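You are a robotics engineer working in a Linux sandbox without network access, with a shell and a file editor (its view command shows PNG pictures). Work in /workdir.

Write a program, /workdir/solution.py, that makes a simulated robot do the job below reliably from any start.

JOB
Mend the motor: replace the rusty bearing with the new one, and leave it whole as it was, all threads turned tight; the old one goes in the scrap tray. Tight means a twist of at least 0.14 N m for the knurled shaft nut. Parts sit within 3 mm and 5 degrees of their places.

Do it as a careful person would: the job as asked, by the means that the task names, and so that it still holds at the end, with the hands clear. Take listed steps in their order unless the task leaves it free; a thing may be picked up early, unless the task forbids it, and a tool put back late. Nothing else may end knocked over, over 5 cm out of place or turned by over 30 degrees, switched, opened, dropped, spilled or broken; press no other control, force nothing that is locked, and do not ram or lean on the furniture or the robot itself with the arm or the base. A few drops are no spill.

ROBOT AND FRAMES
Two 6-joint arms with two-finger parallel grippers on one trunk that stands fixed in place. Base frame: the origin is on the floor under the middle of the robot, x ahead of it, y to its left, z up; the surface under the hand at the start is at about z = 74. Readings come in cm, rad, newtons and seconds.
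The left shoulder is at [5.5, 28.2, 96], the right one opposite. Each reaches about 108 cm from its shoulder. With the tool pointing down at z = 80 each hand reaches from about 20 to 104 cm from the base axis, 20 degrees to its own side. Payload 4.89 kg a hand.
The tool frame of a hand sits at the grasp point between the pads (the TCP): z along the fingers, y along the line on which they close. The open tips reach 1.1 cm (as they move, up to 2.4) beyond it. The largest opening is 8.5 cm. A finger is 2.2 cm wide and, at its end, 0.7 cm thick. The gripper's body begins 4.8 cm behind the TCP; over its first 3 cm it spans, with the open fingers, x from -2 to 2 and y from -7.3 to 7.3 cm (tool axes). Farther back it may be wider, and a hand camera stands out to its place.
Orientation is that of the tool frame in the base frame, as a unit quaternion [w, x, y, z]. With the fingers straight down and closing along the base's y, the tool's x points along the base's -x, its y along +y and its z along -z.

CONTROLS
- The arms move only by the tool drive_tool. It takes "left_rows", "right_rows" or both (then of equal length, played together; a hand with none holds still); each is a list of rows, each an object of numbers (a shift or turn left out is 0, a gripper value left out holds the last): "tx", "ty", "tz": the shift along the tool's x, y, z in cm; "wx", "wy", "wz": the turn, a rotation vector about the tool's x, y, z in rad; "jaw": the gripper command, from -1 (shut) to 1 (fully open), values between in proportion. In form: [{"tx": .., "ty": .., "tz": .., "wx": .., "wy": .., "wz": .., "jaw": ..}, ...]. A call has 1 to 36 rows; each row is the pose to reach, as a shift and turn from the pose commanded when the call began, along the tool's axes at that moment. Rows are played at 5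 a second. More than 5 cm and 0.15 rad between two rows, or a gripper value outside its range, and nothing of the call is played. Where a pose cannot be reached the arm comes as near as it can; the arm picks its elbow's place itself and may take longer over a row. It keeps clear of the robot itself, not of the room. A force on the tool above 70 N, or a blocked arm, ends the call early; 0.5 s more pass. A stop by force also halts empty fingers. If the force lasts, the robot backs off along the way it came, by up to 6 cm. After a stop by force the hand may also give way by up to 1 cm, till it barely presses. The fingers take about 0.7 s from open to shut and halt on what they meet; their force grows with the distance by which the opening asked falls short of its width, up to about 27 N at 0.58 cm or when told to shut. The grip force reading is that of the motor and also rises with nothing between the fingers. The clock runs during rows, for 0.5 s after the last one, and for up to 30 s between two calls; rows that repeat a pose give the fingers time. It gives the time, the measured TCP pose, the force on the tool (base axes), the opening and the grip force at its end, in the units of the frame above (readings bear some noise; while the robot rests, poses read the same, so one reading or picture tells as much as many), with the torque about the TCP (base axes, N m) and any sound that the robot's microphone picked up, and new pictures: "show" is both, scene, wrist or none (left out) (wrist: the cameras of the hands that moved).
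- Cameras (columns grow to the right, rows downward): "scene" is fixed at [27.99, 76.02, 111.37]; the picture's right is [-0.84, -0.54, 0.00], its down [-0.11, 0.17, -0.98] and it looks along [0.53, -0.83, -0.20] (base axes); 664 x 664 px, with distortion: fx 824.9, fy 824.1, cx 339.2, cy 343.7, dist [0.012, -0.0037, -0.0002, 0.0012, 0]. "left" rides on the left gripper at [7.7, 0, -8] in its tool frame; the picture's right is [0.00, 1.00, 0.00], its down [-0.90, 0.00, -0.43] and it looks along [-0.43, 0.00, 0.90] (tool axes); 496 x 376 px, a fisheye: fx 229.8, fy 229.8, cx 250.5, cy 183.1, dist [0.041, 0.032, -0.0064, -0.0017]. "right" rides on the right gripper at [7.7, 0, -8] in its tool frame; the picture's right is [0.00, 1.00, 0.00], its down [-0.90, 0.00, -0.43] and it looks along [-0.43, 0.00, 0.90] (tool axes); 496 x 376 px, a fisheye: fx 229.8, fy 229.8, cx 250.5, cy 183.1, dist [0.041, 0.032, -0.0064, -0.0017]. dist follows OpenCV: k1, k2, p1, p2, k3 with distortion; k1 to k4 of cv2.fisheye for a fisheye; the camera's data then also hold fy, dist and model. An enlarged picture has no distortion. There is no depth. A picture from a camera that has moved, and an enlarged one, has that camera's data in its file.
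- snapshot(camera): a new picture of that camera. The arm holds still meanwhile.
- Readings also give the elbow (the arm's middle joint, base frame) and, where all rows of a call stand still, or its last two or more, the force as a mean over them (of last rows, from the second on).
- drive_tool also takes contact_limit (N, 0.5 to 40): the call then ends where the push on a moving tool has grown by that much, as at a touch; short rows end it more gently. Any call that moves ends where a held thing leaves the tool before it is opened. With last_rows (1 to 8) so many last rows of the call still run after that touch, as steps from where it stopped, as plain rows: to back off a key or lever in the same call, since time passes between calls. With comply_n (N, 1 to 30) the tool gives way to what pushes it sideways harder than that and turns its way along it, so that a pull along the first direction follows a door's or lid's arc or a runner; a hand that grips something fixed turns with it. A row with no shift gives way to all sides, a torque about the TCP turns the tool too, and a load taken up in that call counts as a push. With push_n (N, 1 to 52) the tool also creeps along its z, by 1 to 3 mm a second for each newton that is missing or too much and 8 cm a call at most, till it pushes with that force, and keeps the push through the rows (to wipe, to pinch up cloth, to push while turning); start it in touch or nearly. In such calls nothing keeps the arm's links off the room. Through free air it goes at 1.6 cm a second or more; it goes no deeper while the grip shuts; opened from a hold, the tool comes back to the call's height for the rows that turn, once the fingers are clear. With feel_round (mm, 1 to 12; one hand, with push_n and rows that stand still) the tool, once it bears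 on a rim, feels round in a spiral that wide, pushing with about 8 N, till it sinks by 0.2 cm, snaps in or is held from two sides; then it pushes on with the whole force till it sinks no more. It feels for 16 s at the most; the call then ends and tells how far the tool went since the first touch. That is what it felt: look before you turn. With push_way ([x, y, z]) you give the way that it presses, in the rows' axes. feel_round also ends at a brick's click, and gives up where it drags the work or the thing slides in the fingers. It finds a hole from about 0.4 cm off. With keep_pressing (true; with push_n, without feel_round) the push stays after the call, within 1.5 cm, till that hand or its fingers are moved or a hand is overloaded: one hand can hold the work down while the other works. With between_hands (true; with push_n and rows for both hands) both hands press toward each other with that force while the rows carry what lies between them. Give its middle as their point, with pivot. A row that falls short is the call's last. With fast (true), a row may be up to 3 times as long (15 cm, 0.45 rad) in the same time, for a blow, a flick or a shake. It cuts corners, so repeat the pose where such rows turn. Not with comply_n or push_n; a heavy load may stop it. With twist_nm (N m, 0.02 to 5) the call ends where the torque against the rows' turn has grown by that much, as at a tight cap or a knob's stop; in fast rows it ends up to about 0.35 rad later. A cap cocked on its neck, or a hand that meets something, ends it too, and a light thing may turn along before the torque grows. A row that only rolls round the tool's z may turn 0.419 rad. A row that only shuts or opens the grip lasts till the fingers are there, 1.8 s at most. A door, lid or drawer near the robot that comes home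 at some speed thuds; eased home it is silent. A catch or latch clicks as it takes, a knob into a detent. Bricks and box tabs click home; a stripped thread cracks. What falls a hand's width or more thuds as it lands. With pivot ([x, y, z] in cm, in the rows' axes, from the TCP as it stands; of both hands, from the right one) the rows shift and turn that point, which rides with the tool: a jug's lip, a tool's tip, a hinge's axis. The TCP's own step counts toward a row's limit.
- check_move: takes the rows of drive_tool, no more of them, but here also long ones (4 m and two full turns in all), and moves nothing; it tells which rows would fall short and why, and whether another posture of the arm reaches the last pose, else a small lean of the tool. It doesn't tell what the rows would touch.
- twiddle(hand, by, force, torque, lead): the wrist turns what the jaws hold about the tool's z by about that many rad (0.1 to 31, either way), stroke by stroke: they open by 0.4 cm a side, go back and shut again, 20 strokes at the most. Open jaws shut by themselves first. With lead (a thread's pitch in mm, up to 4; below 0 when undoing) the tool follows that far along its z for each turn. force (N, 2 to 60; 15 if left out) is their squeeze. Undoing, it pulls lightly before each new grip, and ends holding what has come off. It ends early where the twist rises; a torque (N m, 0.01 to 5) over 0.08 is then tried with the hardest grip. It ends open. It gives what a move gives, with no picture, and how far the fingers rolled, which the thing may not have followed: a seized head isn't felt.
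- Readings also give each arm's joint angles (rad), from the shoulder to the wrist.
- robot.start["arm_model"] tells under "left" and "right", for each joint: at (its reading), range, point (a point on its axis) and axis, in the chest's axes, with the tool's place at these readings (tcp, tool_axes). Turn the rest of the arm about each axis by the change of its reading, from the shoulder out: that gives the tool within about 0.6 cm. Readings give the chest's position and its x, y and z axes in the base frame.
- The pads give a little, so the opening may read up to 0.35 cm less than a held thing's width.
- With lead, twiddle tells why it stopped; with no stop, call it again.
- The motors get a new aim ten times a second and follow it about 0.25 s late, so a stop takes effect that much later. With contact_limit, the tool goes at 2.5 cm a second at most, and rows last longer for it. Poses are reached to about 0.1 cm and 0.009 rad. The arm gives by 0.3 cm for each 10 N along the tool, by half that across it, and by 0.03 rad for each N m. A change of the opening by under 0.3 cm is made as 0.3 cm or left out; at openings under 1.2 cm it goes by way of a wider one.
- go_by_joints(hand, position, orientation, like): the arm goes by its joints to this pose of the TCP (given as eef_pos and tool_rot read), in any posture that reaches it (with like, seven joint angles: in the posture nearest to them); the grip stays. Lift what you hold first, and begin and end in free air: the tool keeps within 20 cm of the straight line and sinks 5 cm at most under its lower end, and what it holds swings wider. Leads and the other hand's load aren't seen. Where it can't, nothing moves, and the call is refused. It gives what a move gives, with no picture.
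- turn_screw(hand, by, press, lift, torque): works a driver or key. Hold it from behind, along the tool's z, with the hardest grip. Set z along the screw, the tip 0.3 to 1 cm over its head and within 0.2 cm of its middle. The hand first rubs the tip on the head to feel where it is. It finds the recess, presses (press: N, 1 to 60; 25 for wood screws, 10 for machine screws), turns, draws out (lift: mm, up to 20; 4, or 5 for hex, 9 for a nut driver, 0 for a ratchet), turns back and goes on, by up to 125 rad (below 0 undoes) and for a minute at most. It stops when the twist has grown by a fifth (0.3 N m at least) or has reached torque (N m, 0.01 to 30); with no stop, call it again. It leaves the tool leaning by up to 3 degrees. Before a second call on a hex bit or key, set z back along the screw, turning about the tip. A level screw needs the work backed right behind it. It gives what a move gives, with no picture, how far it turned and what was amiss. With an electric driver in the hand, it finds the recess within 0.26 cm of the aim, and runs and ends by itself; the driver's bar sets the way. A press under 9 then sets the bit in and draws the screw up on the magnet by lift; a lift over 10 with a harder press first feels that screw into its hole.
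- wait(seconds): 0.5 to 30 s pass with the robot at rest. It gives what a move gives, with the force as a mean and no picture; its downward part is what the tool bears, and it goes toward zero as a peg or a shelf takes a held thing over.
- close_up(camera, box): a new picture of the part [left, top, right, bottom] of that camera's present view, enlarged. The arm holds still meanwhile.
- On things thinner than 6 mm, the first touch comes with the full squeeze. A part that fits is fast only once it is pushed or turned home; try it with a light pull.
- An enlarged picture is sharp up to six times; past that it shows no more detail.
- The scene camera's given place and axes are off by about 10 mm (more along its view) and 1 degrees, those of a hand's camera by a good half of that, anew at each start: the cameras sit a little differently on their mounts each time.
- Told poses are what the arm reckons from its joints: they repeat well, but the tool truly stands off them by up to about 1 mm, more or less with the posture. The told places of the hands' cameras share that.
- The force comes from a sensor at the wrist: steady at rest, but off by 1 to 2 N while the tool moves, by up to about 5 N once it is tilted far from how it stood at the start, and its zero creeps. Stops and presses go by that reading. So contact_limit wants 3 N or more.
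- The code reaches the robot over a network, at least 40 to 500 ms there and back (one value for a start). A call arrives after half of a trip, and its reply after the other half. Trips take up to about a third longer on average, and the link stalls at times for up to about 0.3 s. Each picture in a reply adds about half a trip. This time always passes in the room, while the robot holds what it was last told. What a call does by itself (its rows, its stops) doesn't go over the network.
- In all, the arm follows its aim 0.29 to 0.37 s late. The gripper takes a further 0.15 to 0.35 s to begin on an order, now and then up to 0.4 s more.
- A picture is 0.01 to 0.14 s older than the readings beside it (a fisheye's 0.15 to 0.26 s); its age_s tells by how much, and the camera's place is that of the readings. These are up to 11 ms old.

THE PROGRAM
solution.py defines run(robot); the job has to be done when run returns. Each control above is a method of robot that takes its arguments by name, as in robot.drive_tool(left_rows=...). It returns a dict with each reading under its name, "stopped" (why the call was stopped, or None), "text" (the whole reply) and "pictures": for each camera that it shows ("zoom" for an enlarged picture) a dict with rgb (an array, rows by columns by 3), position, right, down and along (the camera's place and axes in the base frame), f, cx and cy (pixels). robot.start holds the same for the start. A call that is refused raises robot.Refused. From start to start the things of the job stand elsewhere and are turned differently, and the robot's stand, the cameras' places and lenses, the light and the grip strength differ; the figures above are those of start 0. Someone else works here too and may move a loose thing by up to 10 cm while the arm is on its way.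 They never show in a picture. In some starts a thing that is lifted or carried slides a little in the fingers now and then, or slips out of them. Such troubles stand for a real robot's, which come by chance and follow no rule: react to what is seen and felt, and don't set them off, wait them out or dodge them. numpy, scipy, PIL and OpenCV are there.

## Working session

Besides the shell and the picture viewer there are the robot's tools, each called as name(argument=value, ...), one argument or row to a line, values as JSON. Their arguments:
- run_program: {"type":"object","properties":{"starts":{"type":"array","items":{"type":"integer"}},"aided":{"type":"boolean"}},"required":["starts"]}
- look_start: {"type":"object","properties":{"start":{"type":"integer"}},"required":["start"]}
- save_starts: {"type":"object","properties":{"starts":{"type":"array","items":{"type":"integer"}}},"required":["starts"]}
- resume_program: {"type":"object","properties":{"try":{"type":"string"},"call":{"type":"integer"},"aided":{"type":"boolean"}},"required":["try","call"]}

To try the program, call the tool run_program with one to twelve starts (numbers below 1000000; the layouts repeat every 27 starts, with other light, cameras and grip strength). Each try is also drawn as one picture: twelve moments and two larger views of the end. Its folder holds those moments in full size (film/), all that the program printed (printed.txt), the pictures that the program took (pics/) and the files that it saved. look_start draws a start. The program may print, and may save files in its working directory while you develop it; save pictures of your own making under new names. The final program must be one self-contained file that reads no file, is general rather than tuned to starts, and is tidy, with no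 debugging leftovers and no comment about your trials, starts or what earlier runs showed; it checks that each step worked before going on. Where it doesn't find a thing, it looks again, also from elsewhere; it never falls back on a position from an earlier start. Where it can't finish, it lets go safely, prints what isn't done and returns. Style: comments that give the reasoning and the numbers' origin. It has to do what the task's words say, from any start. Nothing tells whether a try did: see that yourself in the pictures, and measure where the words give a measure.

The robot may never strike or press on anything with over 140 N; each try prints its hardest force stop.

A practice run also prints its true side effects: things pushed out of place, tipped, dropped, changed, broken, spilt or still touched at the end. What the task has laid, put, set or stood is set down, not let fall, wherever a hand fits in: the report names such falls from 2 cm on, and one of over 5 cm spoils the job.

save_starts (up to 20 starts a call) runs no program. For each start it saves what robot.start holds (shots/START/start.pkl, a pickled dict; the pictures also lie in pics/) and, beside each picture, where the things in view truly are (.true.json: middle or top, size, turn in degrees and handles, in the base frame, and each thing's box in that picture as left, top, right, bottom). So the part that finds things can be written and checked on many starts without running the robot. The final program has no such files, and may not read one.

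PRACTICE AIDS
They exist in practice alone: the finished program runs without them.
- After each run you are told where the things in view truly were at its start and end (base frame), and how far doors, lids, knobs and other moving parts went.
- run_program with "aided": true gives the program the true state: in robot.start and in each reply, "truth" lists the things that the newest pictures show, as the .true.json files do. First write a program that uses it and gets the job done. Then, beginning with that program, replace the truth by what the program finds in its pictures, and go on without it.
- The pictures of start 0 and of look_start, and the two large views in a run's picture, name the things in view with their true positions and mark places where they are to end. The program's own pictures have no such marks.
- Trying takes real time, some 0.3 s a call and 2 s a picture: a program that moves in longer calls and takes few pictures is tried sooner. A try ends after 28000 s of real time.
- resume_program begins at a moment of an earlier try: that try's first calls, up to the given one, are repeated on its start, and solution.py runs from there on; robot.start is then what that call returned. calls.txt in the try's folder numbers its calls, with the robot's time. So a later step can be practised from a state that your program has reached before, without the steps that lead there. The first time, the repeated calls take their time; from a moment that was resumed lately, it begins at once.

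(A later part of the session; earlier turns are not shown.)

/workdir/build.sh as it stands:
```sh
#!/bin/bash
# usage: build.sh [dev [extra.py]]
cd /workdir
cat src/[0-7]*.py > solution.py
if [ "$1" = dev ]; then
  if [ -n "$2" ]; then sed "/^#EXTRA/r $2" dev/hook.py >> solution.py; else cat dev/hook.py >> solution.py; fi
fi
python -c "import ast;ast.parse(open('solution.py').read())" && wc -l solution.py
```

```bash
cd /workdir && for r in 018_start113 018_start118; do echo == $r; sed -n '/INJECTED DROP \(shaft\|new\)/,$p' runs/$r/log.txt | grep -E "# inspect|>>>>|plan_grasp" | cut -c1-170 | head -14; done; echo; for d in runs/01[678]*; do grep -A1 -H "INJECTED" $d/log.txt | sed -e 's/.*start\([0-9]*\).*DROP/\1/' -e 's/.*log.txt-[0-9]* \[[0-9]*\] . //' -e 's/ a\[.*//' -e 's/n1 *//' | grep -v '^--' | paste - - ; done | awk '{$1=$1};1' | sort -u | head -80
```

```text
== 018_start113
>>>> INJECTED DROP shaft nut
>>>> Trying again: the shaft nut slipped out of the fingers.
>>>> Looking for the shaft nut.
   # inspect 0.0s shaft nut None true [99.1, -2.4, 0.7] tilt 0
   # inspect 0.0s shaft nut None true [99.1, -2.4, 0.7] tilt 0
   # inspect 2.0s shaft nut None true [99.1, -2.4, 0.7] tilt 0
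   # inspect 0.0s shaft nut None true [99.1, -2.4, 0.7] tilt 0
   # inspect 0.0s shaft nut None true [99.1, -2.4, 0.7] tilt 0
   # inspect 0.0s shaft nut None true [99.1, -2.4, 0.7] tilt 0
   # inspect 0.0s shaft nut None true [99.1, -2.4, 0.7] tilt 0
   # inspect 0.0s shaft nut None true [99.1, -2.4, 0.7] tilt 0
   # inspect 2.1s shaft nut None true [99.1, -2.4, 0.7] tilt 0
   # inspect 0.0s shaft nut None true [99.1, -2.4, 0.7] tilt 0
   # inspect 0.0s shaft nut None true [99.1, -2.4, 0.7] tilt 0
== 018_start118
>>>> INJECTED DROP new bearing
>>>> Trying again: the new bearing slipped out of the fingers.
   # inspect 0.4s new bearing None true [83.9, -9.7, 75.3] tilt 90
>>>> Looking for the new bearing.
   # inspect 2.2s new bearing None true [83.9, -9.7, 75.3] tilt 90
   # inspect 1.5s new bearing None true [83.9, -9.7, 75.3] tilt 90
   # inspect 4.1s new bearing mid [83.86 -9.7  75.36] lean 89 yaw -91.8 ERR [-0.04 -0.    0.06] ttilt 90 tyaw 149.0
>>>> Trying again: there is no room to grip the new bearing.
   # inspect 2.1s new bearing mid [83.85 -9.72 75.39] lean 89 yaw 172.9 ERR [-0.05 -0.02  0.09] ttilt 90 tyaw 149.0
>>>> Trying again: there is no room to grip the new bearing.
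   # inspect 2.3s new bearing mid [83.85 -9.7  75.4 ] lean 89 yaw 169.6 ERR [-0.05  0.    0.1 ] ttilt 90 tyaw 149.0
>>>> Trying again: there is no room to grip the new bearing.
   # inspect 2.2s new bearing mid [83.84 -9.72 75.4 ] lean 89 yaw 172.7 ERR [-0.06 -0.02  0.1 ] ttilt 90 tyaw 149.0
>>>> Trying again: there is no room to grip the new bearing.

108 motor bell park/set_down/travel p[72.28 8.29 86.81]
108 motor bell park/set_down/travel p[72.5 26.92 87.84]
108 new bearing put_on/mount/travel p[75.64 17.55 90. ]
108 propeller park/set_down/travel p[66.15 18.96 85.43]
108 propeller park/set_down/travel p[66.17 19. 85.39]
108 rusty bearing scrap/set_down/travel p[75.5 0.34 81.45]
108 shaft nut park/set_down/travel p[68.08 10.08 80.83]
108 shaft nut park/set_down/travel p[68.15 10.1 80.92]
109 shaft nut park/set_down/travel p[75.65 9.79 86.52]
109 spinner cap park/set_down/travel p[79.25 0.72 91.24]
110 propeller park/set_down/travel p[75.07 21.01 90.14]
110 rusty bearing scrap/set_down/travel p[81.95 6.92 84.05]
110 shaft nut put_on/mount/travel p[75.25 9.73 86.11]
110 spinner cap put_on/mount/travel p[79.77 19.19 91.25]
111 rusty bearing scrap/set_down/travel p[85.46 15.95 90.01]
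111 shaft nut park/set_down/travel p[82.84 29.45 88.69]
111 shaft nut park/set_down/travel p[88.4 31.14 88.16]
111 shaft nut park/set_down/travel p[88.69 32.1 87.49]
111 spinner cap park/set_down/travel p[81.24 32.29 84.36]
111 spinner cap park/set_down/travel p[81.27 32.38 84.32]
111 spinner cap park/set_down/travel p[81.51 31.77 86.36]
112 motor bell put_on/mount/travel p[78.43 3.62 92.14]
112 new bearing put_on/mount/travel p[85.44 7.53 89.85]
112 new bearing put_on/mount/travel p[85.5 7.51 89.77]
112 rusty bearing scrap/set_down/travel p[82.59 1.73 89.97]
112 rusty bearing scrap/set_down/travel p[82.64 1.82 89.93]
112 spinner cap put_on/mount/travel p[85.5 7.56 91.11]
113 propeller park/set_down/travel p[77.46 17.15 85.38]
113 shaft nut park/set_down/travel p[82.47 15.49 88.89]
113 shaft nut park/set_down/travel p[82.63 29.51 89.03]
113 shaft nut park/set_down/travel p[83.26 17.23 89.94]
114 motor bell park/set_down/travel p[86.03 18.26 83.3 ]
114 new bearing put_on/mount/travel p[76.11 7.44 90.16]
114 shaft nut park/set_down/travel p[79.03 3.96 89.97]
115 new bearing put_on/mount/travel p[75.49 7.55 90.05]
115 propeller park/set_down/travel p[75.11 11.44 90.12]
115 rusty bearing scrap/set_down/travel p[68.24 -9.71 81.48]
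116 propeller park/set_down/travel p[69.96 15.46 81.02]
116 propeller park/set_down/travel p[71.4 18.53 81.16]
116 rusty bearing scrap/set_down/travel p[80.32 4.93 88.45]
116 rusty bearing scrap/set_down/travel p[80.41 6.46 90.22]
116 shaft nut park/set_down/travel p[79.12 8.72 89.94]
116 shaft nut park/set_down/travel p[79.65 14.32 89.84]
116 spinner cap park/set_down/travel p[76.66 3.81 88.77]
116 spinner cap park/set_down/travel p[76.68 3.85 88.62]
117 motor bell park/set_down/travel p[92.34 25.19 92.35]
117 motor bell park/set_down/travel p[92.4 25.82 90.4 ]
117 propeller put_on/mount/travel p[90.57 17.49 90.07]
117 shaft nut put_on/mount/travel p[89.83 19.22 90.32]
117 spinner cap park/set_down/travel p[86.03 6.99 82.26]
117 spinner cap park/set_down/travel p[86.13 6.93 82.42]
118 new bearing put_on/mount/travel p[80.43 12.47 89.92]
118 new bearing put_on/mount/travel p[80.48 12.44 89.93]
118 spinner cap park/set_down/travel p[76.21 22.38 84.36]
118 spinner cap park/set_down/travel p[84.7 2.54 84.29]
119 new bearing put_on/mount/travel p[77.19 2.22 90.07]
119 shaft nut park/set_down/travel p[77.57 14.53 88.89]
119 spinner cap put_on/mount/travel p[79.8 5.7 91.19]
120 motor bell park/set_down/travel p[78.52 11.56 92.28]
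120 spinner cap park/set_down/travel p[82.5 0.58 88.76]
121 new bearing park/set_down/travel p[ 75.53 -10.95 81.11]
121 propeller park/set_down/travel p[79.55 2.54 90.2 ]
121 shaft nut park/set_down/travel p[86.2 9.45 89.92]
121 spinner cap park/set_down/travel p[80.13 15.67 84.37]
```

```bash
cd /workdir && ./build.sh dev
```

```text
1812 solution.py
```

run_program(
  starts=[130,131,132,133,134,135,136,137,138,139,140,141],
  aided=true,
)

```text
start 130: the program ran to its end; ended at 660 s after 320 calls; force stops 0; side effects: none; picture: runs/019_start130/film.png
truly, at the start (base frame, cm): new bearing middle [76.8, 6.5, 74.5], turned -135.0 degrees; motor bell middle [90.5, 17.5, 80.0], turned -90.0 degrees; long propeller middle [90.5, 17.5, 82.4], turned -90.0 degrees; knurled shaft nut middle [90.5, 17.5, 83.7], turned -90.0 degrees; spinner cap middle [90.5, 17.5, 85.6], turned -90.0 degrees; mend scrap top [78.1, -6.9, 74.4], turned 83.0 degrees; round cell middle [74.5, -36.5, 78.1], turned 90.0 degrees; scrap tray middle [78.1, -6.9, 75.4], turned 83.0 degrees; round cell middle [74.5, -41.5, 78.1], turned 90.0 degrees; round cell middle [79.5, -36.5, 78.1], turned 90.0 degrees
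truly, at the end (base frame, cm): new bearing middle [90.5, 17.5, 80.7], turned -134.0 degrees; motor bell middle [90.5, 17.5, 80.0], turned -90.0 degrees; long propeller middle [90.5, 17.5, 82.4], turned -90.0 degrees; knurled shaft nut middle [90.5, 17.5, 83.7], turned -113.0 degrees; spinner cap middle [90.5, 17.5, 85.6], turned -90.0 degrees; rusty bearing middle [78.6, -7.0, 74.9], turned -90.0 degrees; mend scrap top [78.1, -6.9, 74.4], turned 83.0 degrees; round cell middle [74.5, -41.5, 78.1], turned 90.0 degrees; round cell middle [74.5, -46.5, 78.1], turned 90.0 degrees; round cell middle [74.5, -36.5, 78.1], turned 90.0 degrees; round cell middle [74.5, -51.5, 78.1], turned 90.0 degrees; round cell middle [79.5, -41.5, 78.1], turned 90.0 degrees; round cell middle [79.5, -46.5, 78.1], turned 90.0 degrees; round cell middle [79.5, -36.5, 78.1], turned 90.0 degrees; cell holder middle [77.0, -44.0, 75.1], turned -90.0 degrees; round cell middle [79.5, -51.5, 78.1], turned 90.0 degrees
calls 320 clock 660.2 real 897

start 131: the program ran to its end; ended at 604 s after 322 calls; force stops 0; side effects: none; picture: runs/019_start131/film.png
truly, at the start (base frame, cm): new bearing middle [83.7, 12.9, 74.5], turned -38.0 degrees; motor bell middle [85.5, 22.5, 80.0], turned -90.0 degrees; long propeller middle [85.5, 22.5, 82.4], turned -90.0 degrees; knurled shaft nut middle [85.5, 22.5, 83.7], turned -90.0 degrees; spinner cap middle [85.5, 22.5, 85.6], turned -90.0 degrees; mend scrap top [75.3, -0.5, 74.4], turned 53.0 degrees; red tape gun middle [64.9, 82.2, 76.9], turned 5.0 degrees
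truly, at the end (base frame, cm): motor bell middle [85.5, 22.5, 80.0], turned -90.0 degrees; long propeller middle [85.4, 22.5, 82.4], turned -90.0 degrees; knurled shaft nut middle [85.5, 22.5, 83.7], turned -114.0 degrees; spinner cap middle [85.5, 22.5, 85.6], turned -90.0 degrees; rusty bearing middle [75.5, -0.5, 74.9], turned -90.0 degrees; mend scrap top [75.3, -0.5, 74.4], turned 53.0 degrees; round cell middle [69.5, -41.5, 78.1], turned 90.0 degrees; round cell middle [69.5, -46.5, 78.1], turned 90.0 degrees; round cell middle [69.5, -36.5, 78.1], turned 90.0 degrees; round cell middle [69.5, -31.5, 78.1], turned 90.0 degrees; round cell middle [74.5, -41.5, 78.1], turned 90.0 degrees; round cell middle [74.5, -46.5, 78.1], turned 90.0 degrees; round cell middle [74.5, -36.5, 78.1], turned 90.0 degrees; cell holder middle [72.0, -39.0, 75.1], turned -90.0 degrees; round cell middle [74.5, -31.5, 78.1], turned 90.0 degrees
calls 322 clock 604.1 real 847

start 132: the program ran to its end; ended at 442 s after 228 calls; force stops 0; side effects: none; picture: runs/019_start132/film.png
truly, at the start (base frame, cm): new bearing middle [85.7, -2.8, 74.5], turned -35.0 degrees; motor bell middle [80.5, 12.5, 80.0], turned -90.0 degrees; long propeller middle [80.5, 12.5, 82.4], turned -90.0 degrees; knurled shaft nut middle [80.5, 12.5, 83.7], turned -90.0 degrees; spinner cap middle [80.5, 12.5, 85.6], turned -90.0 degrees; mend scrap top [73.5, -9.8, 74.4], turned -114.0 degrees; scrap tray middle [73.5, -9.8, 75.4], turned -114.0 degrees; round cell middle [64.5, -41.5, 78.1], turned 90.0 degrees; round cell middle [69.5, -41.5, 78.1], turned 90.0 degrees
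truly, at the end (base frame, cm): new bearing middle [85.7, -2.8, 74.5], turned -35.0 degrees; motor bell middle [78.9, 30.5, 75.8], turned -90.0 degrees; long propeller middle [71.5, 18.6, 74.6], turned -86.0 degrees; knurled shaft nut middle [74.4, 3.6, 74.7], turned -112.0 degrees; spinner cap middle [76.0, 23.1, 75.1], turned -90.0 degrees; rusty bearing middle [73.9, -9.6, 74.9], turned -90.0 degrees; mend scrap top [73.5, -9.8, 74.4], turned -114.0 degrees; round cell middle [64.5, -41.5, 78.1], turned 90.0 degrees; round cell middle [64.5, -46.5, 78.1], turned 90.0 degrees; round cell middle [64.5, -51.5, 78.1], turned 90.0 degrees; round cell middle [69.5, -41.5, 78.1], turned 90.0 degrees; round cell middle [69.5, -46.5, 78.1], turned 90.0 degrees; round cell middle [64.5, -56.5, 78.1], turned 90.0 degrees; round cell middle [69.5, -51.5, 78.1], turned 90.0 degrees; cell holder middle [67.0, -49.0, 75.1], turned -90.0 degrees; round cell middle [69.5, -56.5, 78.1], turned 90.0 degrees
Trying again: there is no room to grip the new bearing.
Trying again: there is no room to grip the new bearing.
Trying again: there is no room to grip the new bearing.
Trying again: there is no room to grip the new bearing.
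Trying again: there is no room to grip the new bearing.
Trying again: there is no room to grip the new bearing.
Trying again: there is no room to grip the new bearing.
Trying again: there is no room to grip the new bearing.
Trying again: there is no room to grip the new bearing.
Trying again: there is no room to grip the new bearing.
Trying again: there is no room to grip the new bearing.
Trying again: there is no room to grip the new bearing.
Trying again: there is no room to grip the new bearing.
Trying again: there is no room to grip the new bearing.
Giving up: there is no room to grip the new bearing. Not done: put on the new bearing; put on the motor bell; put on the propeller; put on the shaft nut; put on the spinner cap; set the propeller as it was
calls 228 clock 442.5 real 688

start 133: the program ran to its end; ended at 654 s after 310 calls; force stops 0; side effects: none; picture: runs/019_start133/film.png
truly, at the start (base frame, cm): new bearing middle [73.8, 6.0, 74.5], turned 41.0 degrees; motor bell middle [80.5, 17.5, 80.0], turned -90.0 degrees; long propeller middle [80.5, 17.5, 82.4], turned -90.0 degrees; knurled shaft nut middle [80.5, 17.5, 83.7], turned -90.0 degrees; spinner cap middle [80.5, 17.5, 85.6], turned -90.0 degrees; mend scrap top [80.5, -12.5, 74.4], turned -90.0 degrees
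truly, at the end (base frame, cm): new bearing middle [80.5, 17.5, 80.7], turned 40.0 degrees; motor bell middle [80.5, 17.5, 80.0], turned -90.0 degrees; long propeller middle [80.5, 17.5, 82.4], turned -90.0 degrees; knurled shaft nut middle [80.5, 17.5, 83.7], turned -113.0 degrees; spinner cap middle [80.5, 17.5, 85.6], turned -90.0 degrees; rusty bearing middle [80.8, -12.9, 74.9], turned -90.0 degrees; mend scrap top [80.5, -12.5, 74.4], turned -90.0 degrees; round cell middle [64.5, -41.5, 78.1], turned 90.0 degrees; round cell middle [64.5, -46.5, 78.1], turned 90.0 degrees; round cell middle [64.5, -36.5, 78.1], turned 90.0 degrees; round cell middle [64.5, -51.5, 78.1], turned 90.0 degrees; round cell middle [69.5, -41.5, 78.1], turned 90.0 degrees; round cell middle [69.5, -46.5, 78.1], turned 90.0 degrees; round cell middle [69.5, -36.5, 78.1], turned 90.0 degrees; cell holder middle [67.0, -44.0, 75.1], turned -90.0 degrees; round cell middle [69.5, -51.5, 78.1], turned 90.0 degrees
calls 310 clock 654.0 real 909

start 134: the program ran to its end; ended at 909 s after 407 calls; force stops 0; side effects: none; picture: runs/019_start134/film.png
truly, at the start (base frame, cm): new bearing middle [63.0, -3.3, 74.5], turned 103.0 degrees; motor bell middle [75.5, 2.5, 80.0], turned -90.0 degrees; long propeller middle [75.5, 2.5, 82.4], turned -90.0 degrees; knurled shaft nut middle [75.5, 2.5, 83.7], turned -90.0 degrees; spinner cap middle [75.5, 2.5, 85.6], turned -90.0 degrees; mend scrap top [75.5, -27.5, 74.4], turned -90.0 degrees; scrap tray middle [75.5, -27.5, 75.4], turned -90.0 degrees; round cell middle [59.5, -51.5, 78.1], turned 90.0 degrees; round cell middle [64.5, -51.5, 78.1], turned 90.0 degrees; round cell middle [59.5, -56.5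, 78.1], turned 90.0 degrees; round cell middle [64.5, -56.5, 78.1], turned 90.0 degrees; motor leaflet middle [89.4, 8.9, 88.2], turned -86.0 degrees; round cell middle [59.5, -61.5, 78.1], turned 90.0 degrees
truly, at the end (base frame, cm): motor bell middle [75.5, 2.5, 80.0], turned -90.0 degrees; long propeller middle [75.5, 2.5, 82.4], turned -91.0 degrees; knurled shaft nut middle [75.5, 2.5, 83.7], turned -160.0 degrees; spinner cap middle [75.5, 2.5, 85.6], turned -90.0 degrees; rusty bearing middle [74.2, -27.8, 74.9], turned -133.0 degrees; mend scrap top [75.5, -27.5, 74.4], turned -90.0 degrees; round cell middle [59.5, -51.5, 78.1], turned 90.0 degrees; round cell middle [64.5, -51.5, 78.1], turned 90.0 degrees; round cell middle [59.5, -56.5, 78.1], turned 90.0 degrees; round cell middle [64.5, -56.5, 78.1], turned 90.0 degrees; round cell middle [59.5, -61.5, 78.1], turned 90.0 degrees; red tape gun middle [54.9, 62.2, 76.9], turned 5.0 degrees; round cell middle [64.5, -61.5, 78.1], turned 90.0 degrees; cell holder middle [62.0, -59.0, 75.1], turned -90.0 degrees; round cell middle [59.5, -66.5, 78.1], turned 90.0 degrees; round cell middle [64.5, -66.5, 78.1], turned 90.0 degrees
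Trying again: the shaft nut slipped out of the fingers.
Trying again: the shaft nut slipped out of the fingers.
calls 407 clock 908.4 real 1248

start 135: the program ran to its end; ended at 700 s after 323 calls; force stops 0; side effects: none; picture: runs/019_start135/film.png
truly, at the start (base frame, cm): new bearing middle [73.2, 7.2, 74.5], turned -152.0 degrees; motor bell middle [75.5, 17.5, 80.0], turned -90.0 degrees; long propeller middle [75.5, 17.5, 82.4], turned -90.0 degrees; knurled shaft nut middle [75.5, 17.5, 83.7], turned -90.0 degrees; spinner cap middle [75.5, 17.5, 85.6], turned -90.0 degrees; mend scrap top [75.5, -12.5, 74.4], turned -90.0 degrees; round cell middle [59.5, -36.5, 78.1], turned 90.0 degrees; round cell middle [64.5, -36.5, 78.1], turned 90.0 degrees; motor leaflet middle [90.4, 17.4, 88.2], turned -90.0 degrees; round cell middle [59.5, -41.5, 78.1], turned 90.0 degrees; scrap tray middle [75.5, -12.5, 75.4], turned -90.0 degrees; round cell middle [64.5, -41.5, 78.1], turned 90.0 degrees
truly, at the end (base frame, cm): new bearing middle [75.5, 17.5, 80.7], turned -138.0 degrees; motor bell middle [75.5, 17.5, 80.0], turned -91.0 degrees; long propeller middle [75.4, 17.5, 82.4], turned -90.0 degrees; knurled shaft nut middle [75.5, 17.5, 83.7], turned -113.0 degrees; spinner cap middle [75.5, 17.5, 85.6], turned -90.0 degrees; rusty bearing middle [76.0, -13.0, 74.9], turned -90.0 degrees; mend scrap top [75.5, -12.5, 74.4], turned -90.0 degrees; round cell middle [59.5, -41.5, 78.1], turned 90.0 degrees; round cell middle [59.5, -46.5, 78.1], turned 90.0 degrees; round cell middle [59.5, -36.5, 78.1], turned 90.0 degrees; round cell middle [59.5, -51.5, 78.1], turned 90.0 degrees; round cell middle [64.5, -41.5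, 78.1], turned 90.0 degrees; round cell middle [64.5, -46.5, 78.1], turned 90.0 degrees; round cell middle [64.5, -36.5, 78.1], turned 90.0 degrees; round cell middle [64.5, -51.5, 78.1], turned 90.0 degrees; cell holder middle [62.0, -44.0, 75.1], turned -90.0 degrees
calls 323 clock 699.5 real 934

start 136: the program ran to its end; ended at 589 s after 320 calls; force stops 0; side effects: none; picture: runs/019_start136/film.png
truly, at the start (base frame, cm): new bearing middle [70.3, -1.6, 74.5], turned -51.0 degrees; motor bell middle [80.5, 2.5, 80.0], turned -90.0 degrees; long propeller middle [80.5, 2.5, 82.4], turned -90.0 degrees; knurled shaft nut middle [80.5, 2.5, 83.7], turned -90.0 degrees; spinner cap middle [80.5, 2.5, 85.6], turned -90.0 degrees; mend scrap top [80.5, -27.5, 74.4], turned -90.0 degrees; round cell middle [64.5, -51.5, 78.1], turned 90.0 degrees; round cell middle [69.5, -51.5, 78.1], turned 90.0 degrees; round cell middle [64.5, -56.5, 78.1], turned 90.0 degrees; round cell middle [69.5, -56.5, 78.1], turned 90.0 degrees; round cell middle [64.5, -61.5, 78.1], turned 90.0 degrees; round cell middle [69.5, -61.5, 78.1], turned 90.0 degrees; cell holder middle [67.0, -59.0, 75.1], turned -90.0 degrees; scrap tray middle [80.5, -27.5, 75.4], turned -90.0 degrees; round cell middle [64.5, -66.5, 78.1], turned 90.0 degrees; round cell middle [69.5, -66.5, 78.1], turned 90.0 degrees
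truly, at the end (base frame, cm): new bearing middle [80.5, 2.5, 80.7], turned -68.0 degrees; motor bell middle [80.5, 2.5, 80.0], turned -90.0 degrees; long propeller middle [80.4, 2.5, 82.4], turned -90.0 degrees; knurled shaft nut middle [80.5, 2.5, 83.7], turned -114.0 degrees; spinner cap middle [80.5, 2.5, 85.6], turned -90.0 degrees; rusty bearing middle [79.9, -26.8, 74.9], turned -133.0 degrees; mend scrap top [80.5, -27.5, 74.4], turned -90.0 degrees; round cell middle [64.5, -51.5, 78.1], turned 90.0 degrees; round cell middle [64.5, -56.5, 78.1], turned 90.0 degrees; round cell middle [69.5, -51.5, 78.1], turned 90.0 degrees; round cell middle [64.5, -61.5, 78.1], turned 90.0 degrees; round cell middle [69.5, -56.5, 78.1], turned 90.0 degrees; red tape gun middle [59.9, 62.2, 76.9], turned 5.0 degrees; cell holder middle [67.0, -59.0, 75.1], turned -90.0 degrees; round cell middle [69.5, -61.5, 78.1], turned 90.0 degrees; round cell middle [64.5, -66.5, 78.1], turned 90.0 degrees
calls 320 clock 588.8 real 867

start 137: the program ran to its end; ended at 648 s after 337 calls; force stops 0; side effects: none; picture: runs/019_start137/film.png
truly, at the start (base frame, cm): new bearing middle [69.8, -4.8, 74.5], turned 16.0 degrees; motor bell middle [80.5, 17.5, 80.0], turned -90.0 degrees; long propeller middle [80.5, 17.5, 82.4], turned -90.0 degrees; knurled shaft nut middle [80.5, 17.5, 83.7], turned -90.0 degrees; spinner cap middle [80.5, 17.5, 85.6], turned -90.0 degrees; mend scrap top [82.8, -1.5, 74.4], turned -19.0 degrees; round cell middle [64.5, -36.5, 78.1], turned 90.0 degrees; round cell middle [69.5, -36.5, 78.1], turned 90.0 degrees; round cell middle [64.5, -41.5, 78.1], turned 90.0 degrees; round cell middle [69.5, -41.5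, 78.1], turned 90.0 degrees; round cell middle [64.5, -46.5, 78.1], turned 90.0 degrees; round cell middle [69.5, -46.5, 78.1], turned 90.0 degrees; cell holder middle [67.0, -44.0, 75.1], turned -90.0 degrees; round cell middle [64.5, -51.5, 78.1], turned 90.0 degrees; round cell middle [69.5, -51.5, 78.1], turned 90.0 degrees; link frame middle [80.5, -44.0, 74.8], turned -90.0 degrees
truly, at the end (base frame, cm): new bearing middle [80.5, 17.5, 80.7], turned 24.0 degrees; motor bell middle [80.5, 17.5, 80.0], turned -91.0 degrees; long propeller middle [80.6, 17.5, 82.4], turned -90.0 degrees; knurled shaft nut middle [80.5, 17.5, 83.7], turned -113.0 degrees; spinner cap middle [80.5, 17.5, 85.6], turned -90.0 degrees; rusty bearing middle [82.5, -1.4, 74.9], turned -90.0 degrees; mend scrap top [82.8, -1.5, 74.4], turned -19.0 degrees; round cell middle [64.5, -41.5, 78.1], turned 90.0 degrees; round cell middle [64.5, -46.5, 78.1], turned 90.0 degrees; round cell middle [64.5, -36.5, 78.1], turned 90.0 degrees; round cell middle [64.5, -51.5, 78.1], turned 90.0 degrees; round cell middle [69.5, -41.5, 78.1], turned 90.0 degrees; round cell middle [69.5, -46.5, 78.1], turned 90.0 degrees; round cell middle [69.5, -36.5, 78.1], turned 90.0 degrees; cell holder middle [67.0, -44.0, 75.1], turned -90.0 degrees; round cell middle [69.5, -51.5, 78.1], turned 90.0 degrees
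Trying again: the new bearing slipped out of the fingers.
calls 337 clock 647.5 real 900

start 138: the program ran to its end; ended at 648 s after 317 calls; force stops 0; side effects: none; picture: runs/019_start138/film.png
truly, at the start (base frame, cm): new bearing middle [77.0, 9.3, 74.5], turned 160.0 degrees; motor bell middle [85.5, 22.5, 80.0], turned -90.0 degrees; long propeller middle [85.5, 22.5, 82.4], turned -90.0 degrees; knurled shaft nut middle [85.5, 22.5, 83.7], turned -90.0 degrees; spinner cap middle [85.5, 22.5, 85.6], turned -90.0 degrees; mend scrap top [85.5, -7.5, 74.4], turned -90.0 degrees; round cell middle [69.5, -31.5, 78.1], turned 90.0 degrees
truly, at the end (base frame, cm): new bearing middle [85.5, 22.5, 80.7], turned 157.0 degrees; motor bell middle [85.5, 22.5, 80.0], turned -90.0 degrees; long propeller middle [85.5, 22.6, 82.4], turned -90.0 degrees; knurled shaft nut middle [85.5, 22.5, 83.7], turned -113.0 degrees; spinner cap middle [85.5, 22.5, 85.6], turned -89.0 degrees; rusty bearing middle [85.0, -8.0, 74.9], turned -90.0 degrees; mend scrap top [85.5, -7.5, 74.4], turned -90.0 degrees; round cell middle [69.5, -41.5, 78.1], turned 90.0 degrees; round cell middle [69.5, -46.5, 78.1], turned 90.0 degrees; round cell middle [69.5, -36.5, 78.1], turned 90.0 degrees; round cell middle [69.5, -31.5, 78.1], turned 90.0 degrees; round cell middle [74.5, -41.5, 78.1], turned 90.0 degrees; round cell middle [74.5, -46.5, 78.1], turned 90.0 degrees; round cell middle [74.5, -36.5, 78.1], turned 90.0 degrees; cell holder middle [72.0, -39.0, 75.1], turned -90.0 degrees; round cell middle [74.5, -31.5, 78.1], turned 90.0 degrees
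calls 317 clock 647.7 real 951

start 139: the program ran to its end; ended at 729 s after 318 calls; force stops 0; side effects: none; picture: runs/019_start139/film.png
truly, at the start (base frame, cm): new bearing middle [81.5, 19.4, 74.5], turned -77.0 degrees; motor bell middle [85.5, 7.5, 80.0], turned -90.0 degrees; long propeller middle [85.5, 7.5, 82.4], turned -90.0 degrees; knurled shaft nut middle [85.5, 7.5, 83.7], turned -90.0 degrees; spinner cap middle [85.5, 7.5, 85.6], turned -90.0 degrees; mend scrap top [74.7, -13.4, 74.4], turned 159.0 degrees; scrap tray middle [74.7, -13.4, 75.4], turned 159.0 degrees
truly, at the end (base frame, cm): new bearing middle [85.5, 7.5, 80.7], turned -46.0 degrees; motor bell middle [85.6, 7.5, 80.0], turned -90.0 degrees; long propeller middle [85.5, 7.5, 82.4], turned -90.0 degrees; knurled shaft nut middle [85.5, 7.5, 83.7], turned -108.0 degrees; spinner cap middle [85.5, 7.5, 85.6], turned -91.0 degrees; rusty bearing middle [75.0, -13.4, 74.9], turned -100.0 degrees; mend scrap top [74.7, -13.4, 74.4], turned 159.0 degrees; round cell middle [69.5, -46.5, 78.1], turned 90.0 degrees; round cell middle [69.5, -51.5, 78.1], turned 90.0 degrees; round cell middle [69.5, -56.5, 78.1], turned 90.0 degrees; round cell middle [74.5, -46.5, 78.1], turned 90.0 degrees; round cell middle [74.5, -51.5, 78.1], turned 90.0 degrees; round cell middle [69.5, -61.5, 78.1], turned 90.0 degrees; cell holder middle [72.0, -54.0, 75.1], turned -90.0 degrees; round cell middle [74.5, -56.5, 78.1], turned 90.0 degrees; red tape gun middle [64.9, 67.2, 76.9], turned 5.0 degrees
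Trying again: the new bearing slipped out of the fingers.
calls 318 clock 728.6 real 960

start 140: the program ran to its end; ended at 607 s after 313 calls; force stops 0; side effects: none; picture: runs/019_start140/film.png
truly, at the start (base frame, cm): new bearing middle [90.0, 9.2, 74.5], turned -20.0 degrees; motor bell middle [85.5, 22.5, 80.0], turned -90.0 degrees; long propeller middle [85.5, 22.5, 82.4], turned -90.0 degrees; knurled shaft nut middle [85.5, 22.5, 83.7], turned -90.0 degrees; spinner cap middle [85.5, 22.5, 85.6], turned -90.0 degrees; mend scrap top [85.5, -7.5, 74.4], turned -90.0 degrees; round cell middle [69.5, -31.5, 78.1], turned 90.0 degrees; round cell middle [74.5, -31.5, 78.1], turned 90.0 degrees; round cell middle [69.5, -36.5, 78.1], turned 90.0 degrees
truly, at the end (base frame, cm): new bearing middle [85.5, 22.6, 80.7], turned -21.0 degrees; motor bell middle [85.5, 22.5, 80.0], turned -91.0 degrees; long propeller middle [85.5, 22.6, 82.4], turned -90.0 degrees; knurled shaft nut middle [85.5, 22.5, 83.7], turned -113.0 degrees; spinner cap middle [85.5, 22.5, 85.6], turned -90.0 degrees; rusty bearing middle [85.8, -7.6, 74.9], turned -119.0 degrees; mend scrap top [85.5, -7.5, 74.4], turned -90.0 degrees; round cell middle [69.5, -41.5, 78.1], turned 90.0 degrees; round cell middle [69.5, -46.5, 78.1], turned 90.0 degrees; round cell middle [69.5, -36.5, 78.1], turned 90.0 degrees; round cell middle [69.5, -31.5, 78.1], turned 90.0 degrees; round cell middle [74.5, -41.5, 78.1], turned 90.0 degrees; round cell middle [74.5, -46.5, 78.1], turned 90.0 degrees; round cell middle [74.5, -36.5, 78.1], turned 90.0 degrees; cell holder middle [72.0, -39.0, 75.1], turned -90.0 degrees; round cell middle [74.5, -31.5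, 78.1], turned 90.0 degrees
calls 313 clock 607.3 real 861

start 141: the program ran to its end; ended at 596 s after 309 calls; force stops 0; side effects: none; picture: runs/019_start141/film.png
truly, at the start (base frame, cm): new bearing middle [71.7, 7.3, 74.5], turned -154.0 degrees; motor bell middle [80.5, 7.5, 80.0], turned -90.0 degrees; long propeller middle [80.5, 7.5, 82.4], turned -90.0 degrees; knurled shaft nut middle [80.5, 7.5, 83.7], turned -90.0 degrees; spinner cap middle [80.5, 7.5, 85.6], turned -90.0 degrees; mend scrap top [72.4, -16.0, 74.4], turned -142.0 degrees; scrap tray middle [72.4, -16.0, 75.4], turned -142.0 degrees; round cell middle [64.5, -46.5, 78.1], turned 90.0 degrees; round cell middle [69.5, -46.5, 78.1], turned 90.0 degrees; round cell middle [64.5, -51.5, 78.1], turned 90.0 degrees; round cell middle [69.5, -51.5, 78.1], turned 90.0 degrees; round cell middle [64.5, -56.5, 78.1], turned 90.0 degrees; round cell middle [69.5, -56.5, 78.1], turned 90.0 degrees; cell holder middle [67.0, -54.0, 75.1], turned -90.0 degrees; round cell middle [64.5, -61.5, 78.1], turned 90.0 degrees; link frame middle [80.5, -54.0, 74.8], turned -90.0 degrees
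truly, at the end (base frame, cm): new bearing middle [80.5, 7.5, 80.7], turned -159.0 degrees; motor bell middle [80.5, 7.5, 80.0], turned -91.0 degrees; long propeller middle [80.6, 7.5, 82.4], turned -90.0 degrees; knurled shaft nut middle [80.5, 7.5, 83.7], turned -113.0 degrees; spinner cap middle [80.5, 7.5, 85.6], turned -90.0 degrees; rusty bearing middle [72.5, -16.0, 74.9], turned -90.0 degrees; mend scrap top [72.4, -16.0, 74.4], turned -142.0 degrees; round cell middle [64.5, -46.5, 78.1], turned 90.0 degrees; round cell middle [64.5, -51.5, 78.1], turned 90.0 degrees; round cell middle [69.5, -46.5, 78.1], turned 90.0 degrees; round cell middle [64.5, -56.5, 78.1], turned 90.0 degrees; round cell middle [69.5, -51.5, 78.1], turned 90.0 degrees; round cell middle [64.5, -61.5, 78.1], turned 90.0 degrees; round cell middle [69.5, -56.5, 78.1], turned 90.0 degrees; cell holder middle [67.0, -54.0, 75.1], turned -90.0 degrees; round cell middle [69.5, -61.5, 78.1], turned 90.0 degrees
calls 309 clock 596.1 real 861
```

```bash
cd /workdir && grep -E "find_leaflet|inspect.*new" runs/019_start132/log.txt | head -5 | cut -c1-200; grep -h "# find_leaflet" runs/019*/log.txt | sed 's/array//g; s/# find_leaflet//' | cut -c1-120 | awk 'NR%2==0'; for r in 134 137 139; do echo == $r; grep -B3 -A1 "slipped out" runs/019_start$r/log.txt | grep -v "fit \|>>>>\|recover" | cut -c1-200; grep -A40 "slipped out" runs/019_start$r/log.txt | grep "# inspect" | cut -c1-160 | head -4; done; python dev/summ.py 019 | cut -c1-200 | grep -v "no room"
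```

```text
   # find_leaflet 0.0s (array([91.45, 10.54,  0.  ]), -2) true [([99.8, 10.8, 88.2], -91.0)]
   # find_leaflet 0.0s (array([92.02, 10.44,  0.  ]), -1) true []
   # inspect 3.3s new bearing mid [69.01 -5.33 74.48] lean 57 yaw -24.0 ERR [-16.69  -2.53  -0.02] ttilt 0 tyaw -35.0
   # inspect 2.6s new bearing mid [68.62 -5.57 74.93] lean 57 yaw -23.9 ERR [-17.08  -2.77   0.43] ttilt 0 tyaw -35.0
   # inspect 3.4s new bearing mid [68.71 -5.24 75.04] lean 56 yaw -23.9 ERR [-16.99  -2.44   0.54] ttilt 0 tyaw -35.0
    0.0s (([96.31,  9.92,  0.  ]), -5) true [([104.2, 10.2, 88.2], -94.0)]
    0.0s (([96.91, 19.31,  0.  ]), -1) true [([104.4, 20.2, 88.2], -90.0)]
    0.0s (([92.02, 10.44,  0.  ]), -1) true []
    0.0s (([91.92, 14.04,  0.  ]), -2) true []
    0.0s (([81.7 ,  9.73,  0.  ]), 2) true [([89.4, 8.9, 88.2], -86.0)]
    0.0s (([82.48, 16.59,  0.  ]), 0) true []
    0.0s (([92.39, -4.76,  0.  ]), -1) true [([100.1, -4.7, 88.2], -90.0)]
    0.0s (([92.98, 16.39,  0.  ]), 0) true []
    0.0s (([97.07, 15.71,  0.  ]), 1) true [([105.0, 16.6, 88.2], -89.0)]
    0.0s (([95.26, 12.19,  0.  ]), -8) true [([102.9, 12.0, 88.2], -98.0)]
    0.0s (([97.93, 20.53,  0.  ]), 0) true [([105.5, 21.1, 88.2], -89.0)]
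    0.0s (([90.  , -5.42,  0.  ]), 0) true [([97.8, -4.5, 88.2], -90.0)]
== 134
214 [472] l put_on/take/pick  n3 {'contact_limit': 5} p[69.39 -6.52 76.78] a[-0.    0.01  0.  ] f[0. 0. 1.] t0.03 w4.36 g0.1 
215 [473] l pick/close_on/grip  n1  p[69.39 -6.52 76.79] a[-0.    0.01  0.  ] f[0. 0. 1.] t0.04 w2.77 g33.2 
216 [476] l put_on/mount/travel  n13  p[71.36 -3.58 88.64] a[-0.    0.01  0.  ] f[1. 0. 0.] t0.01 w1.88 g0.0 stopped in row 8 (left hand): the held thing left the tool; the comman
--
261 [594] l put_on/take/pick  n3 {'contact_limit': 5} p[73.98 16.34 76.72] a[-0.79  0.    0.  ] f[0. 1. 1.] t0.03 w4.46 g0.0 
262 [596] l pick/close_on/grip  n1  p[73.98 16.34 76.73] a[-0.79 -0.01 -0.  ] f[-0.  0.  1.] t0.02 w2.77 g40.1 
263 [598] l put_on/mount/travel  n14  p[74.34 13.25 87.21] a[-0.61 -0.   -0.  ] f[0. 0. 0.] t0.01 w1.68 g0.0 stopped in row 7 (left hand): the held thing left the tool; the comman
   # inspect 1.5s shaft nut mid [73.8  -3.7  74.68] lean 179 yaw -0.1 ERR [ 0.   -0.   -0.02] ttilt 180 tyaw -22.0
   # inspect 1.4s shaft nut None true [72.8, 9.2, 75.4] tilt 90
   # inspect 2.3s shaft nut mid [72.83  9.2  75.31] lean 90 yaw 33.8 ERR [ 0.03  0.   -0.09] ttilt 90 tyaw -82.0
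== 137
169 [322] l put_on/take/pick  n3 {'contact_limit': 5} p[69.82 -4.92 76.55] a[-0.  0. -0.] f[2. 0. 0.] t0.05 w4.24 g0.1 
170 [324] l pick/close_on/grip  n1  p[69.82 -4.92 76.56] a[-0.  0. -0.] f[1. 1. 0.] t0.04 w2.68 g23.4 
171 [326] l put_on/mount/travel  n20  p[72.46  0.66 81.03] a[-0.  0.  0.] f[1. 0. 0.] t0.04 w1.72 g0.1 stopped in row 6 (left hand): the held thing left the tool; the comman
   # inspect 0.4s new bearing mid [70.86 -4.6  74.49] lean 0 yaw 0.2 ERR [-0.04 -0.1  -0.01] ttilt 0 tyaw 24.0
   # inspect 0.3s new bearing mid [80.52 17.39 80.67] lean 0 yaw 0.5 ERR [ 0.02 -0.11 -0.03] ttilt 0 tyaw 24.0
== 139
169 [384] l put_on/take/pick  n3 {'contact_limit': 5} p[86.91 20.99 76.53] a[-0. -0. -0.] f[-0. -0.  0.] t-0.01 w4.2 g0.2 
170 [386] l pick/close_on/grip  n1  p[86.92 20.98 76.54] a[-0. -0. -0.] f[-0. -0.  0.] t-0.01 w2.76 g40.7 
171 [389] l put_on/mount/travel  n13  p[85.94 10.86 90.13] a[-0.   -0.   -0.01] f[-0.  0. -0.] t-0.01 w1.68 g0.0 stopped in row 10 (left hand): the held thing left the tool; the comma HEARD: thud
   # inspect 0.5s new bearing mid [86.48 14.65 74.5 ] lean 0 yaw -0.0 ERR [ 0.08  0.05 -0.  ] ttilt 0 tyaw -121.0
   # inspect 0.4s new bearing mid [85.54  7.52 80.74] lean 0 yaw 75.2 ERR [0.04 0.02 0.04] ttilt 0 tyaw -46.0
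   # inspect 1.0s motor bell mid [80.89 25.53 75.8 ] lean 0 yaw -0.0 ERR [-0.01  0.03 -0.  ] ttilt 0 tyaw -90.0
019_start130 cali: q0.83 e[0.11 0.08 0.06] insp: q0.66 e[0.14 0.11 0.15] chec: q0.72 e[0.13 0.09 0.08] cpu1.4 f5 tw[0.36] ['74.01'] snap
019_start131 cali: q0.90 e[0.03 0.04 0.08] insp: q0.67 e[0.07 0.07 0.1 ] chec: q0.73 e[0.08 0.09 0.11] cpu1.6 f5 tw[0.4] ['74.03'] snap
019_start132 cali: q0.90 e[0.06 0.17 0.01] insp: q0.32 e[17.79  4.43  0.54] chec: q0.74 e[0.1  0.15 0.16] cpu3.4 f4 tw[] ['73.93'] 
     # inspect 3.3s new bearing mid [69.01 -5.33 74.48] lean 57 yaw -24.0 ERR [-16.69  -2.53  -0.02] ttilt 0 tyaw -35.0
     # inspect 2.6s new bearing mid [68.62 -5.57 74.93] lean 57 yaw -23.9 ERR [-17.08  -2.77   0.43] ttilt 0 tyaw -35.0
     # inspect 3.4s new bearing mid [68.71 -5.24 75.04] lean 56 yaw -23.9 ERR [-16.99  -2.44   0.54] ttilt 0 tyaw -35.0
     # inspect 2.6s new bearing mid [68.8  -5.3  74.81] lean 56 yaw -23.9 ERR [-16.9   -2.5    0.31] ttilt 0 tyaw -35.0
     # inspect 3.4s new bearing mid [68.41 -6.   75.02] lean 56 yaw -23.9 ERR [-17.29  -3.2    0.52] ttilt 0 tyaw -35.0
     # inspect 2.5s new bearing mid [68.48 -5.98 74.83] lean 57 yaw -23.9 ERR [-17.22  -3.18   0.33] ttilt 0 tyaw -35.0
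     # inspect 2.6s new bearing mid [68.62 -5.53 74.99] lean 56 yaw -24.1 ERR [-17.08  -2.73   0.49] ttilt 0 tyaw -35.0
019_start133 cali: q0.90 e[0.05 0.01 0.05] insp: q0.68 e[0.11 0.06 0.07] chec: q0.74 e[0.09 0.05 0.1 ] cpu5.0 f6 tw[0.32] ['73.99'] snap
019_start134 cali: q0.80 e[0.01 0.03 0.02] insp: q0.66 e[0.08 0.08 0.11] chec: q0.57 e[0.07 0.07 0.1 ] cpu4.4 f4 tw[0.34] ['73.96'] snap
     >>>> Trying again: the shaft nut slipped out of the fingers.
     >>>> Looking for the shaft nut.
     >>>> Trying again: the shaft nut slipped out of the fingers.
     >>>> Looking for the shaft nut.
     # inspect 1.4s shaft nut None true [72.8, 9.2, 75.4] tilt 90
019_start135 cali: q0.85 e[0.02 0.09 0.05] insp: q0.68 e[0.06 0.11 0.08] chec: q0.71 e[0.06 0.13 0.07] cpu4.7 f5 tw[0.45] ['74.00'] snap
019_start136 cali: q0.90 e[0.03 0.02 0.04] insp: q0.67 e[0.1  0.1  0.09] chec: q0.73 e[0.11 0.1  0.17] cpu4.9 f4 tw[0.33] ['73.99'] snap
019_start137 cali: q0.90 e[0.02 0.11 0.04] insp: q0.66 e[0.1  0.16 0.1 ] chec: q0.68 e[0.08 0.12 0.09] cpu4.3 f6 tw[0.41] ['73.98'] snap
     >>>> Trying again: the new bearing slipped out of the fingers.
     >>>> Looking for the new bearing.
019_start138 cali: q0.90 e[0.07 0.03 0.03] insp: q0.66 e[0.16 0.12 0.08] chec: q0.73 e[0.09 0.06 0.1 ] cpu4.8 f7 tw[0.28] ['73.97'] snap
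019_start139 cali: q0.90 e[0.01 0.   0.05] insp: q0.69 e[0.08 0.08 0.07] chec: q0.72 e[0.07 0.07 0.1 ] cpu5.1 f4 tw[0.26] ['73.99'] snap
     171 [389] l put_on/mount/travel  n13  p[85.94 10.86 90.13] a[-0.   -0.   -0.01] f[-0.  0. -0.] t-0.01 w1.68 g0.0 stopped in row 10 (left hand): the held thing left the to
     >>>> Trying again: the new bearing slipped out of the fingers.
     >>>> Looking for the new bearing.
019_start140 cali: q0.90 e[0.07 0.03 0.11] insp: q0.65 e[0.12 0.06 0.11] chec: q0.74 e[0.11 0.1  0.11] cpu4.6 f6 tw[0.4] ['74.05'] snap
019_start141 cali: q0.90 e[0.   0.08 0.01] insp: q0.70 e[0.11 0.09 0.15] chec: q0.73 e[0.04 0.16 0.09] cpu4.8 f6 tw[0.31] ['73.96'] snap
```

View /workdir/runs/019_start132/film.png

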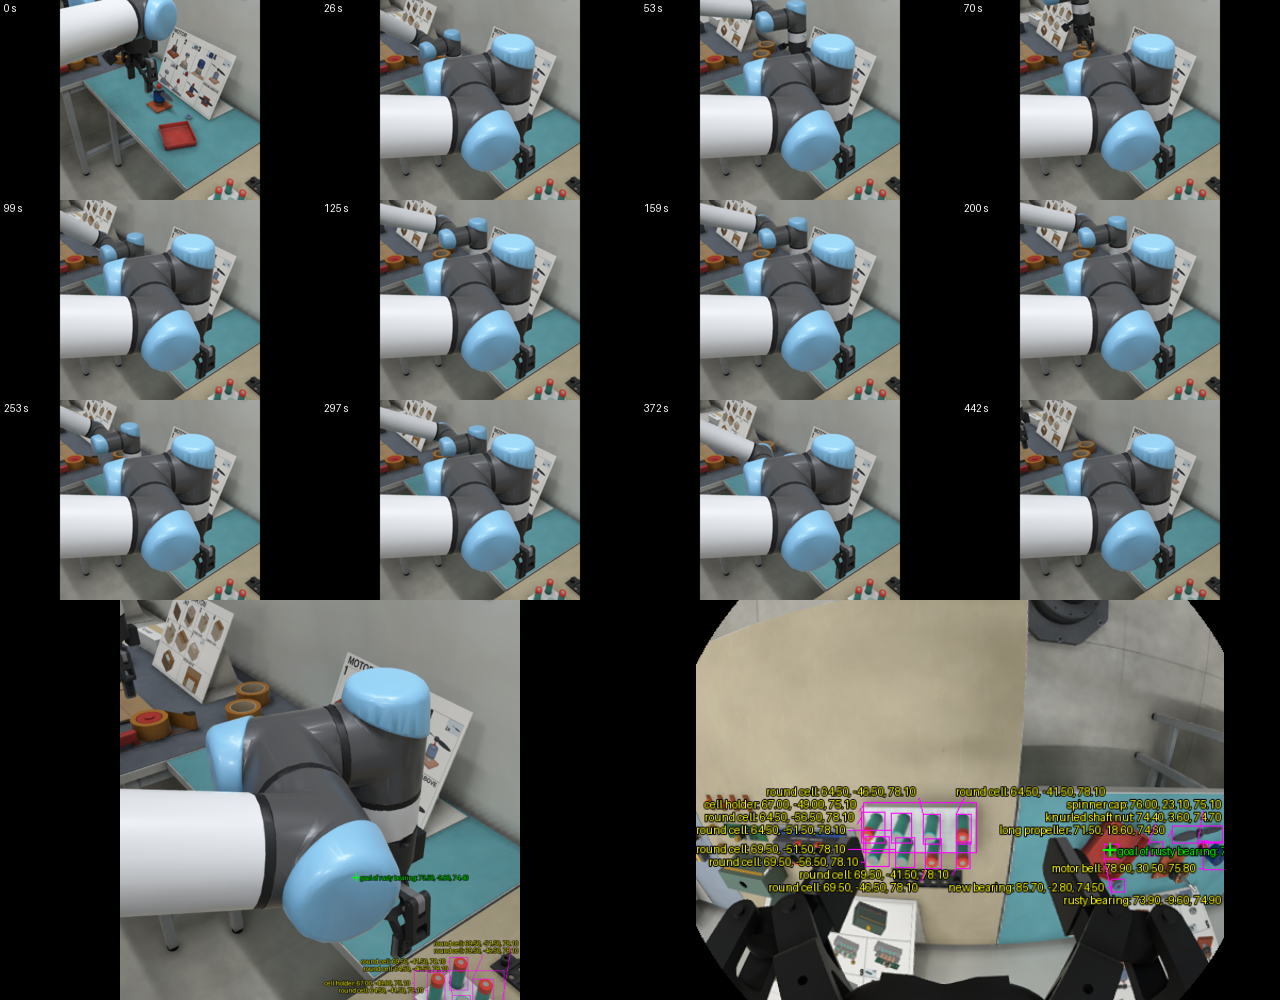

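```bash
cd /workdir && grep -n -E "new bearing|suspects" runs/019_start132/log.txt | head -40 | cut -c1-200; grep -n -B1 "fit new bearing n1 " runs/019_start132/log.txt | grep close_up | head -8 | cut -c1-60
```

```text
57:   # suspects 0.0s [[66.5, -9.5, 75.2], [77.0, 17.0, 75.2], [77.0, -19.5, 75.2], [80.0, 17.0, 75.2], [86.0, 9.0, 75.2], [81.5, 7.0, 75.2]]
59:      fit new bearing n1 q0.00 
60:      fit new bearing n71 q0.54 [66.5  -8.64 75.89] lean 71
61:      fit new bearing n71 q0.59 [66.81 -5.07 78.27] lean 69
63:      fit new bearing n1 q0.06 [77.1  16.1  74.94] lean 4
64:      fit new bearing n71 q0.19 [76.69 15.92 75.67] lean 86
66:      fit new bearing n1 q0.04 [ 76.11 -18.59  75.14] lean 3
67:      fit new bearing n71 q0.31 [ 76.16 -19.56  75.85] lean 39
68:      fit new bearing n71 q0.13 [ 78.2  -13.71  77.97] lean 48
70:      fit new bearing n1 q0.03 [80.37 14.62 75.14] lean 2
71:      fit new bearing n71 q0.13 [77.5  16.72 75.45] lean 73
73:      fit new bearing n1 q0.00 
74:      fit new bearing n71 q0.00 
75:      fit new bearing n71 q0.00 
76:      fit new bearing n71 q0.42 [80.11 16.   82.7 ] lean 65
77:      fit new bearing n71 q0.46 [79.18 17.88 85.33] lean 58
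79:      fit new bearing n1 q0.00 
80:      fit new bearing n71 q0.00 
81:      fit new bearing n71 q0.00 
82:      fit new bearing n71 q0.00 
83:      fit new bearing n71 q0.40 [79.76 12.41 82.81] lean 49
84:      fit new bearing n71 q0.27 [76.6  15.76 85.57] lean 94
89:>>>> Done: find the motor, the new bearing and the tray
258:      fit new bearing n1 q0.51 [66.1  -5.15 78.6 ] lean 63
259:      fit new bearing n71 q0.72 [68.89 -5.29 74.71] lean 57
262:      fit new bearing n1 q0.32 [68.7  -5.97 74.66] lean 57
263:      fit new bearing n71 q0.22 [68.69 -4.54 75.45] lean 74
264:      fit new bearing n71 q0.28 [68.93 -3.14 78.02] lean 76
265:   # inspect 3.3s new bearing mid [69.01 -5.33 74.48] lean 57 yaw -24.0 ERR [-16.69  -2.53  -0.02] ttilt 0 tyaw -35.0
266:>>>> Trying again: there is no room to grip the new bearing.
269:      fit new bearing n1 q0.72 [68.65 -5.59 74.88] lean 56
272:      fit new bearing n1 q0.38 [68.8  -5.8  74.45] lean 56
273:      fit new bearing n71 q0.48 [68.3  -6.58 74.22] lean 67
274:      fit new bearing n71 q0.47 [66.02 -7.71 78.39] lean 68
275:   # inspect 2.6s new bearing mid [68.62 -5.57 74.93] lean 57 yaw -23.9 ERR [-17.08  -2.77   0.43] ttilt 0 tyaw -35.0
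276:>>>> Trying again: there is no room to grip the new bearing.
279:      fit new bearing n1 q0.46 [68.22 -6.47 74.94] lean 56
280:      fit new bearing n71 q0.71 [68.7  -5.24 75.07] lean 55
283:      fit new bearing n1 q0.56 [68.4  -6.65 74.85] lean 59
284:      fit new bearing n71 q0.53 [68.22 -6.38 74.84] lean 71
58-39 l get_bearings/sightings/close_up close_up 
62-40 l get_bearings/sightings/close_up close_up 
65-41 l get_bearings/sightings/close_up close_up 
69-42 l get_bearings/sightings/close_up close_up 
72-43 l get_bearings/sightings/close_up close_up 
78-44 l get_bearings/sightings/close_up close_up 
257-172 l inspect/look_at/close_up close_up 
261-174 l inspect/look_at/close_up close_up 
```

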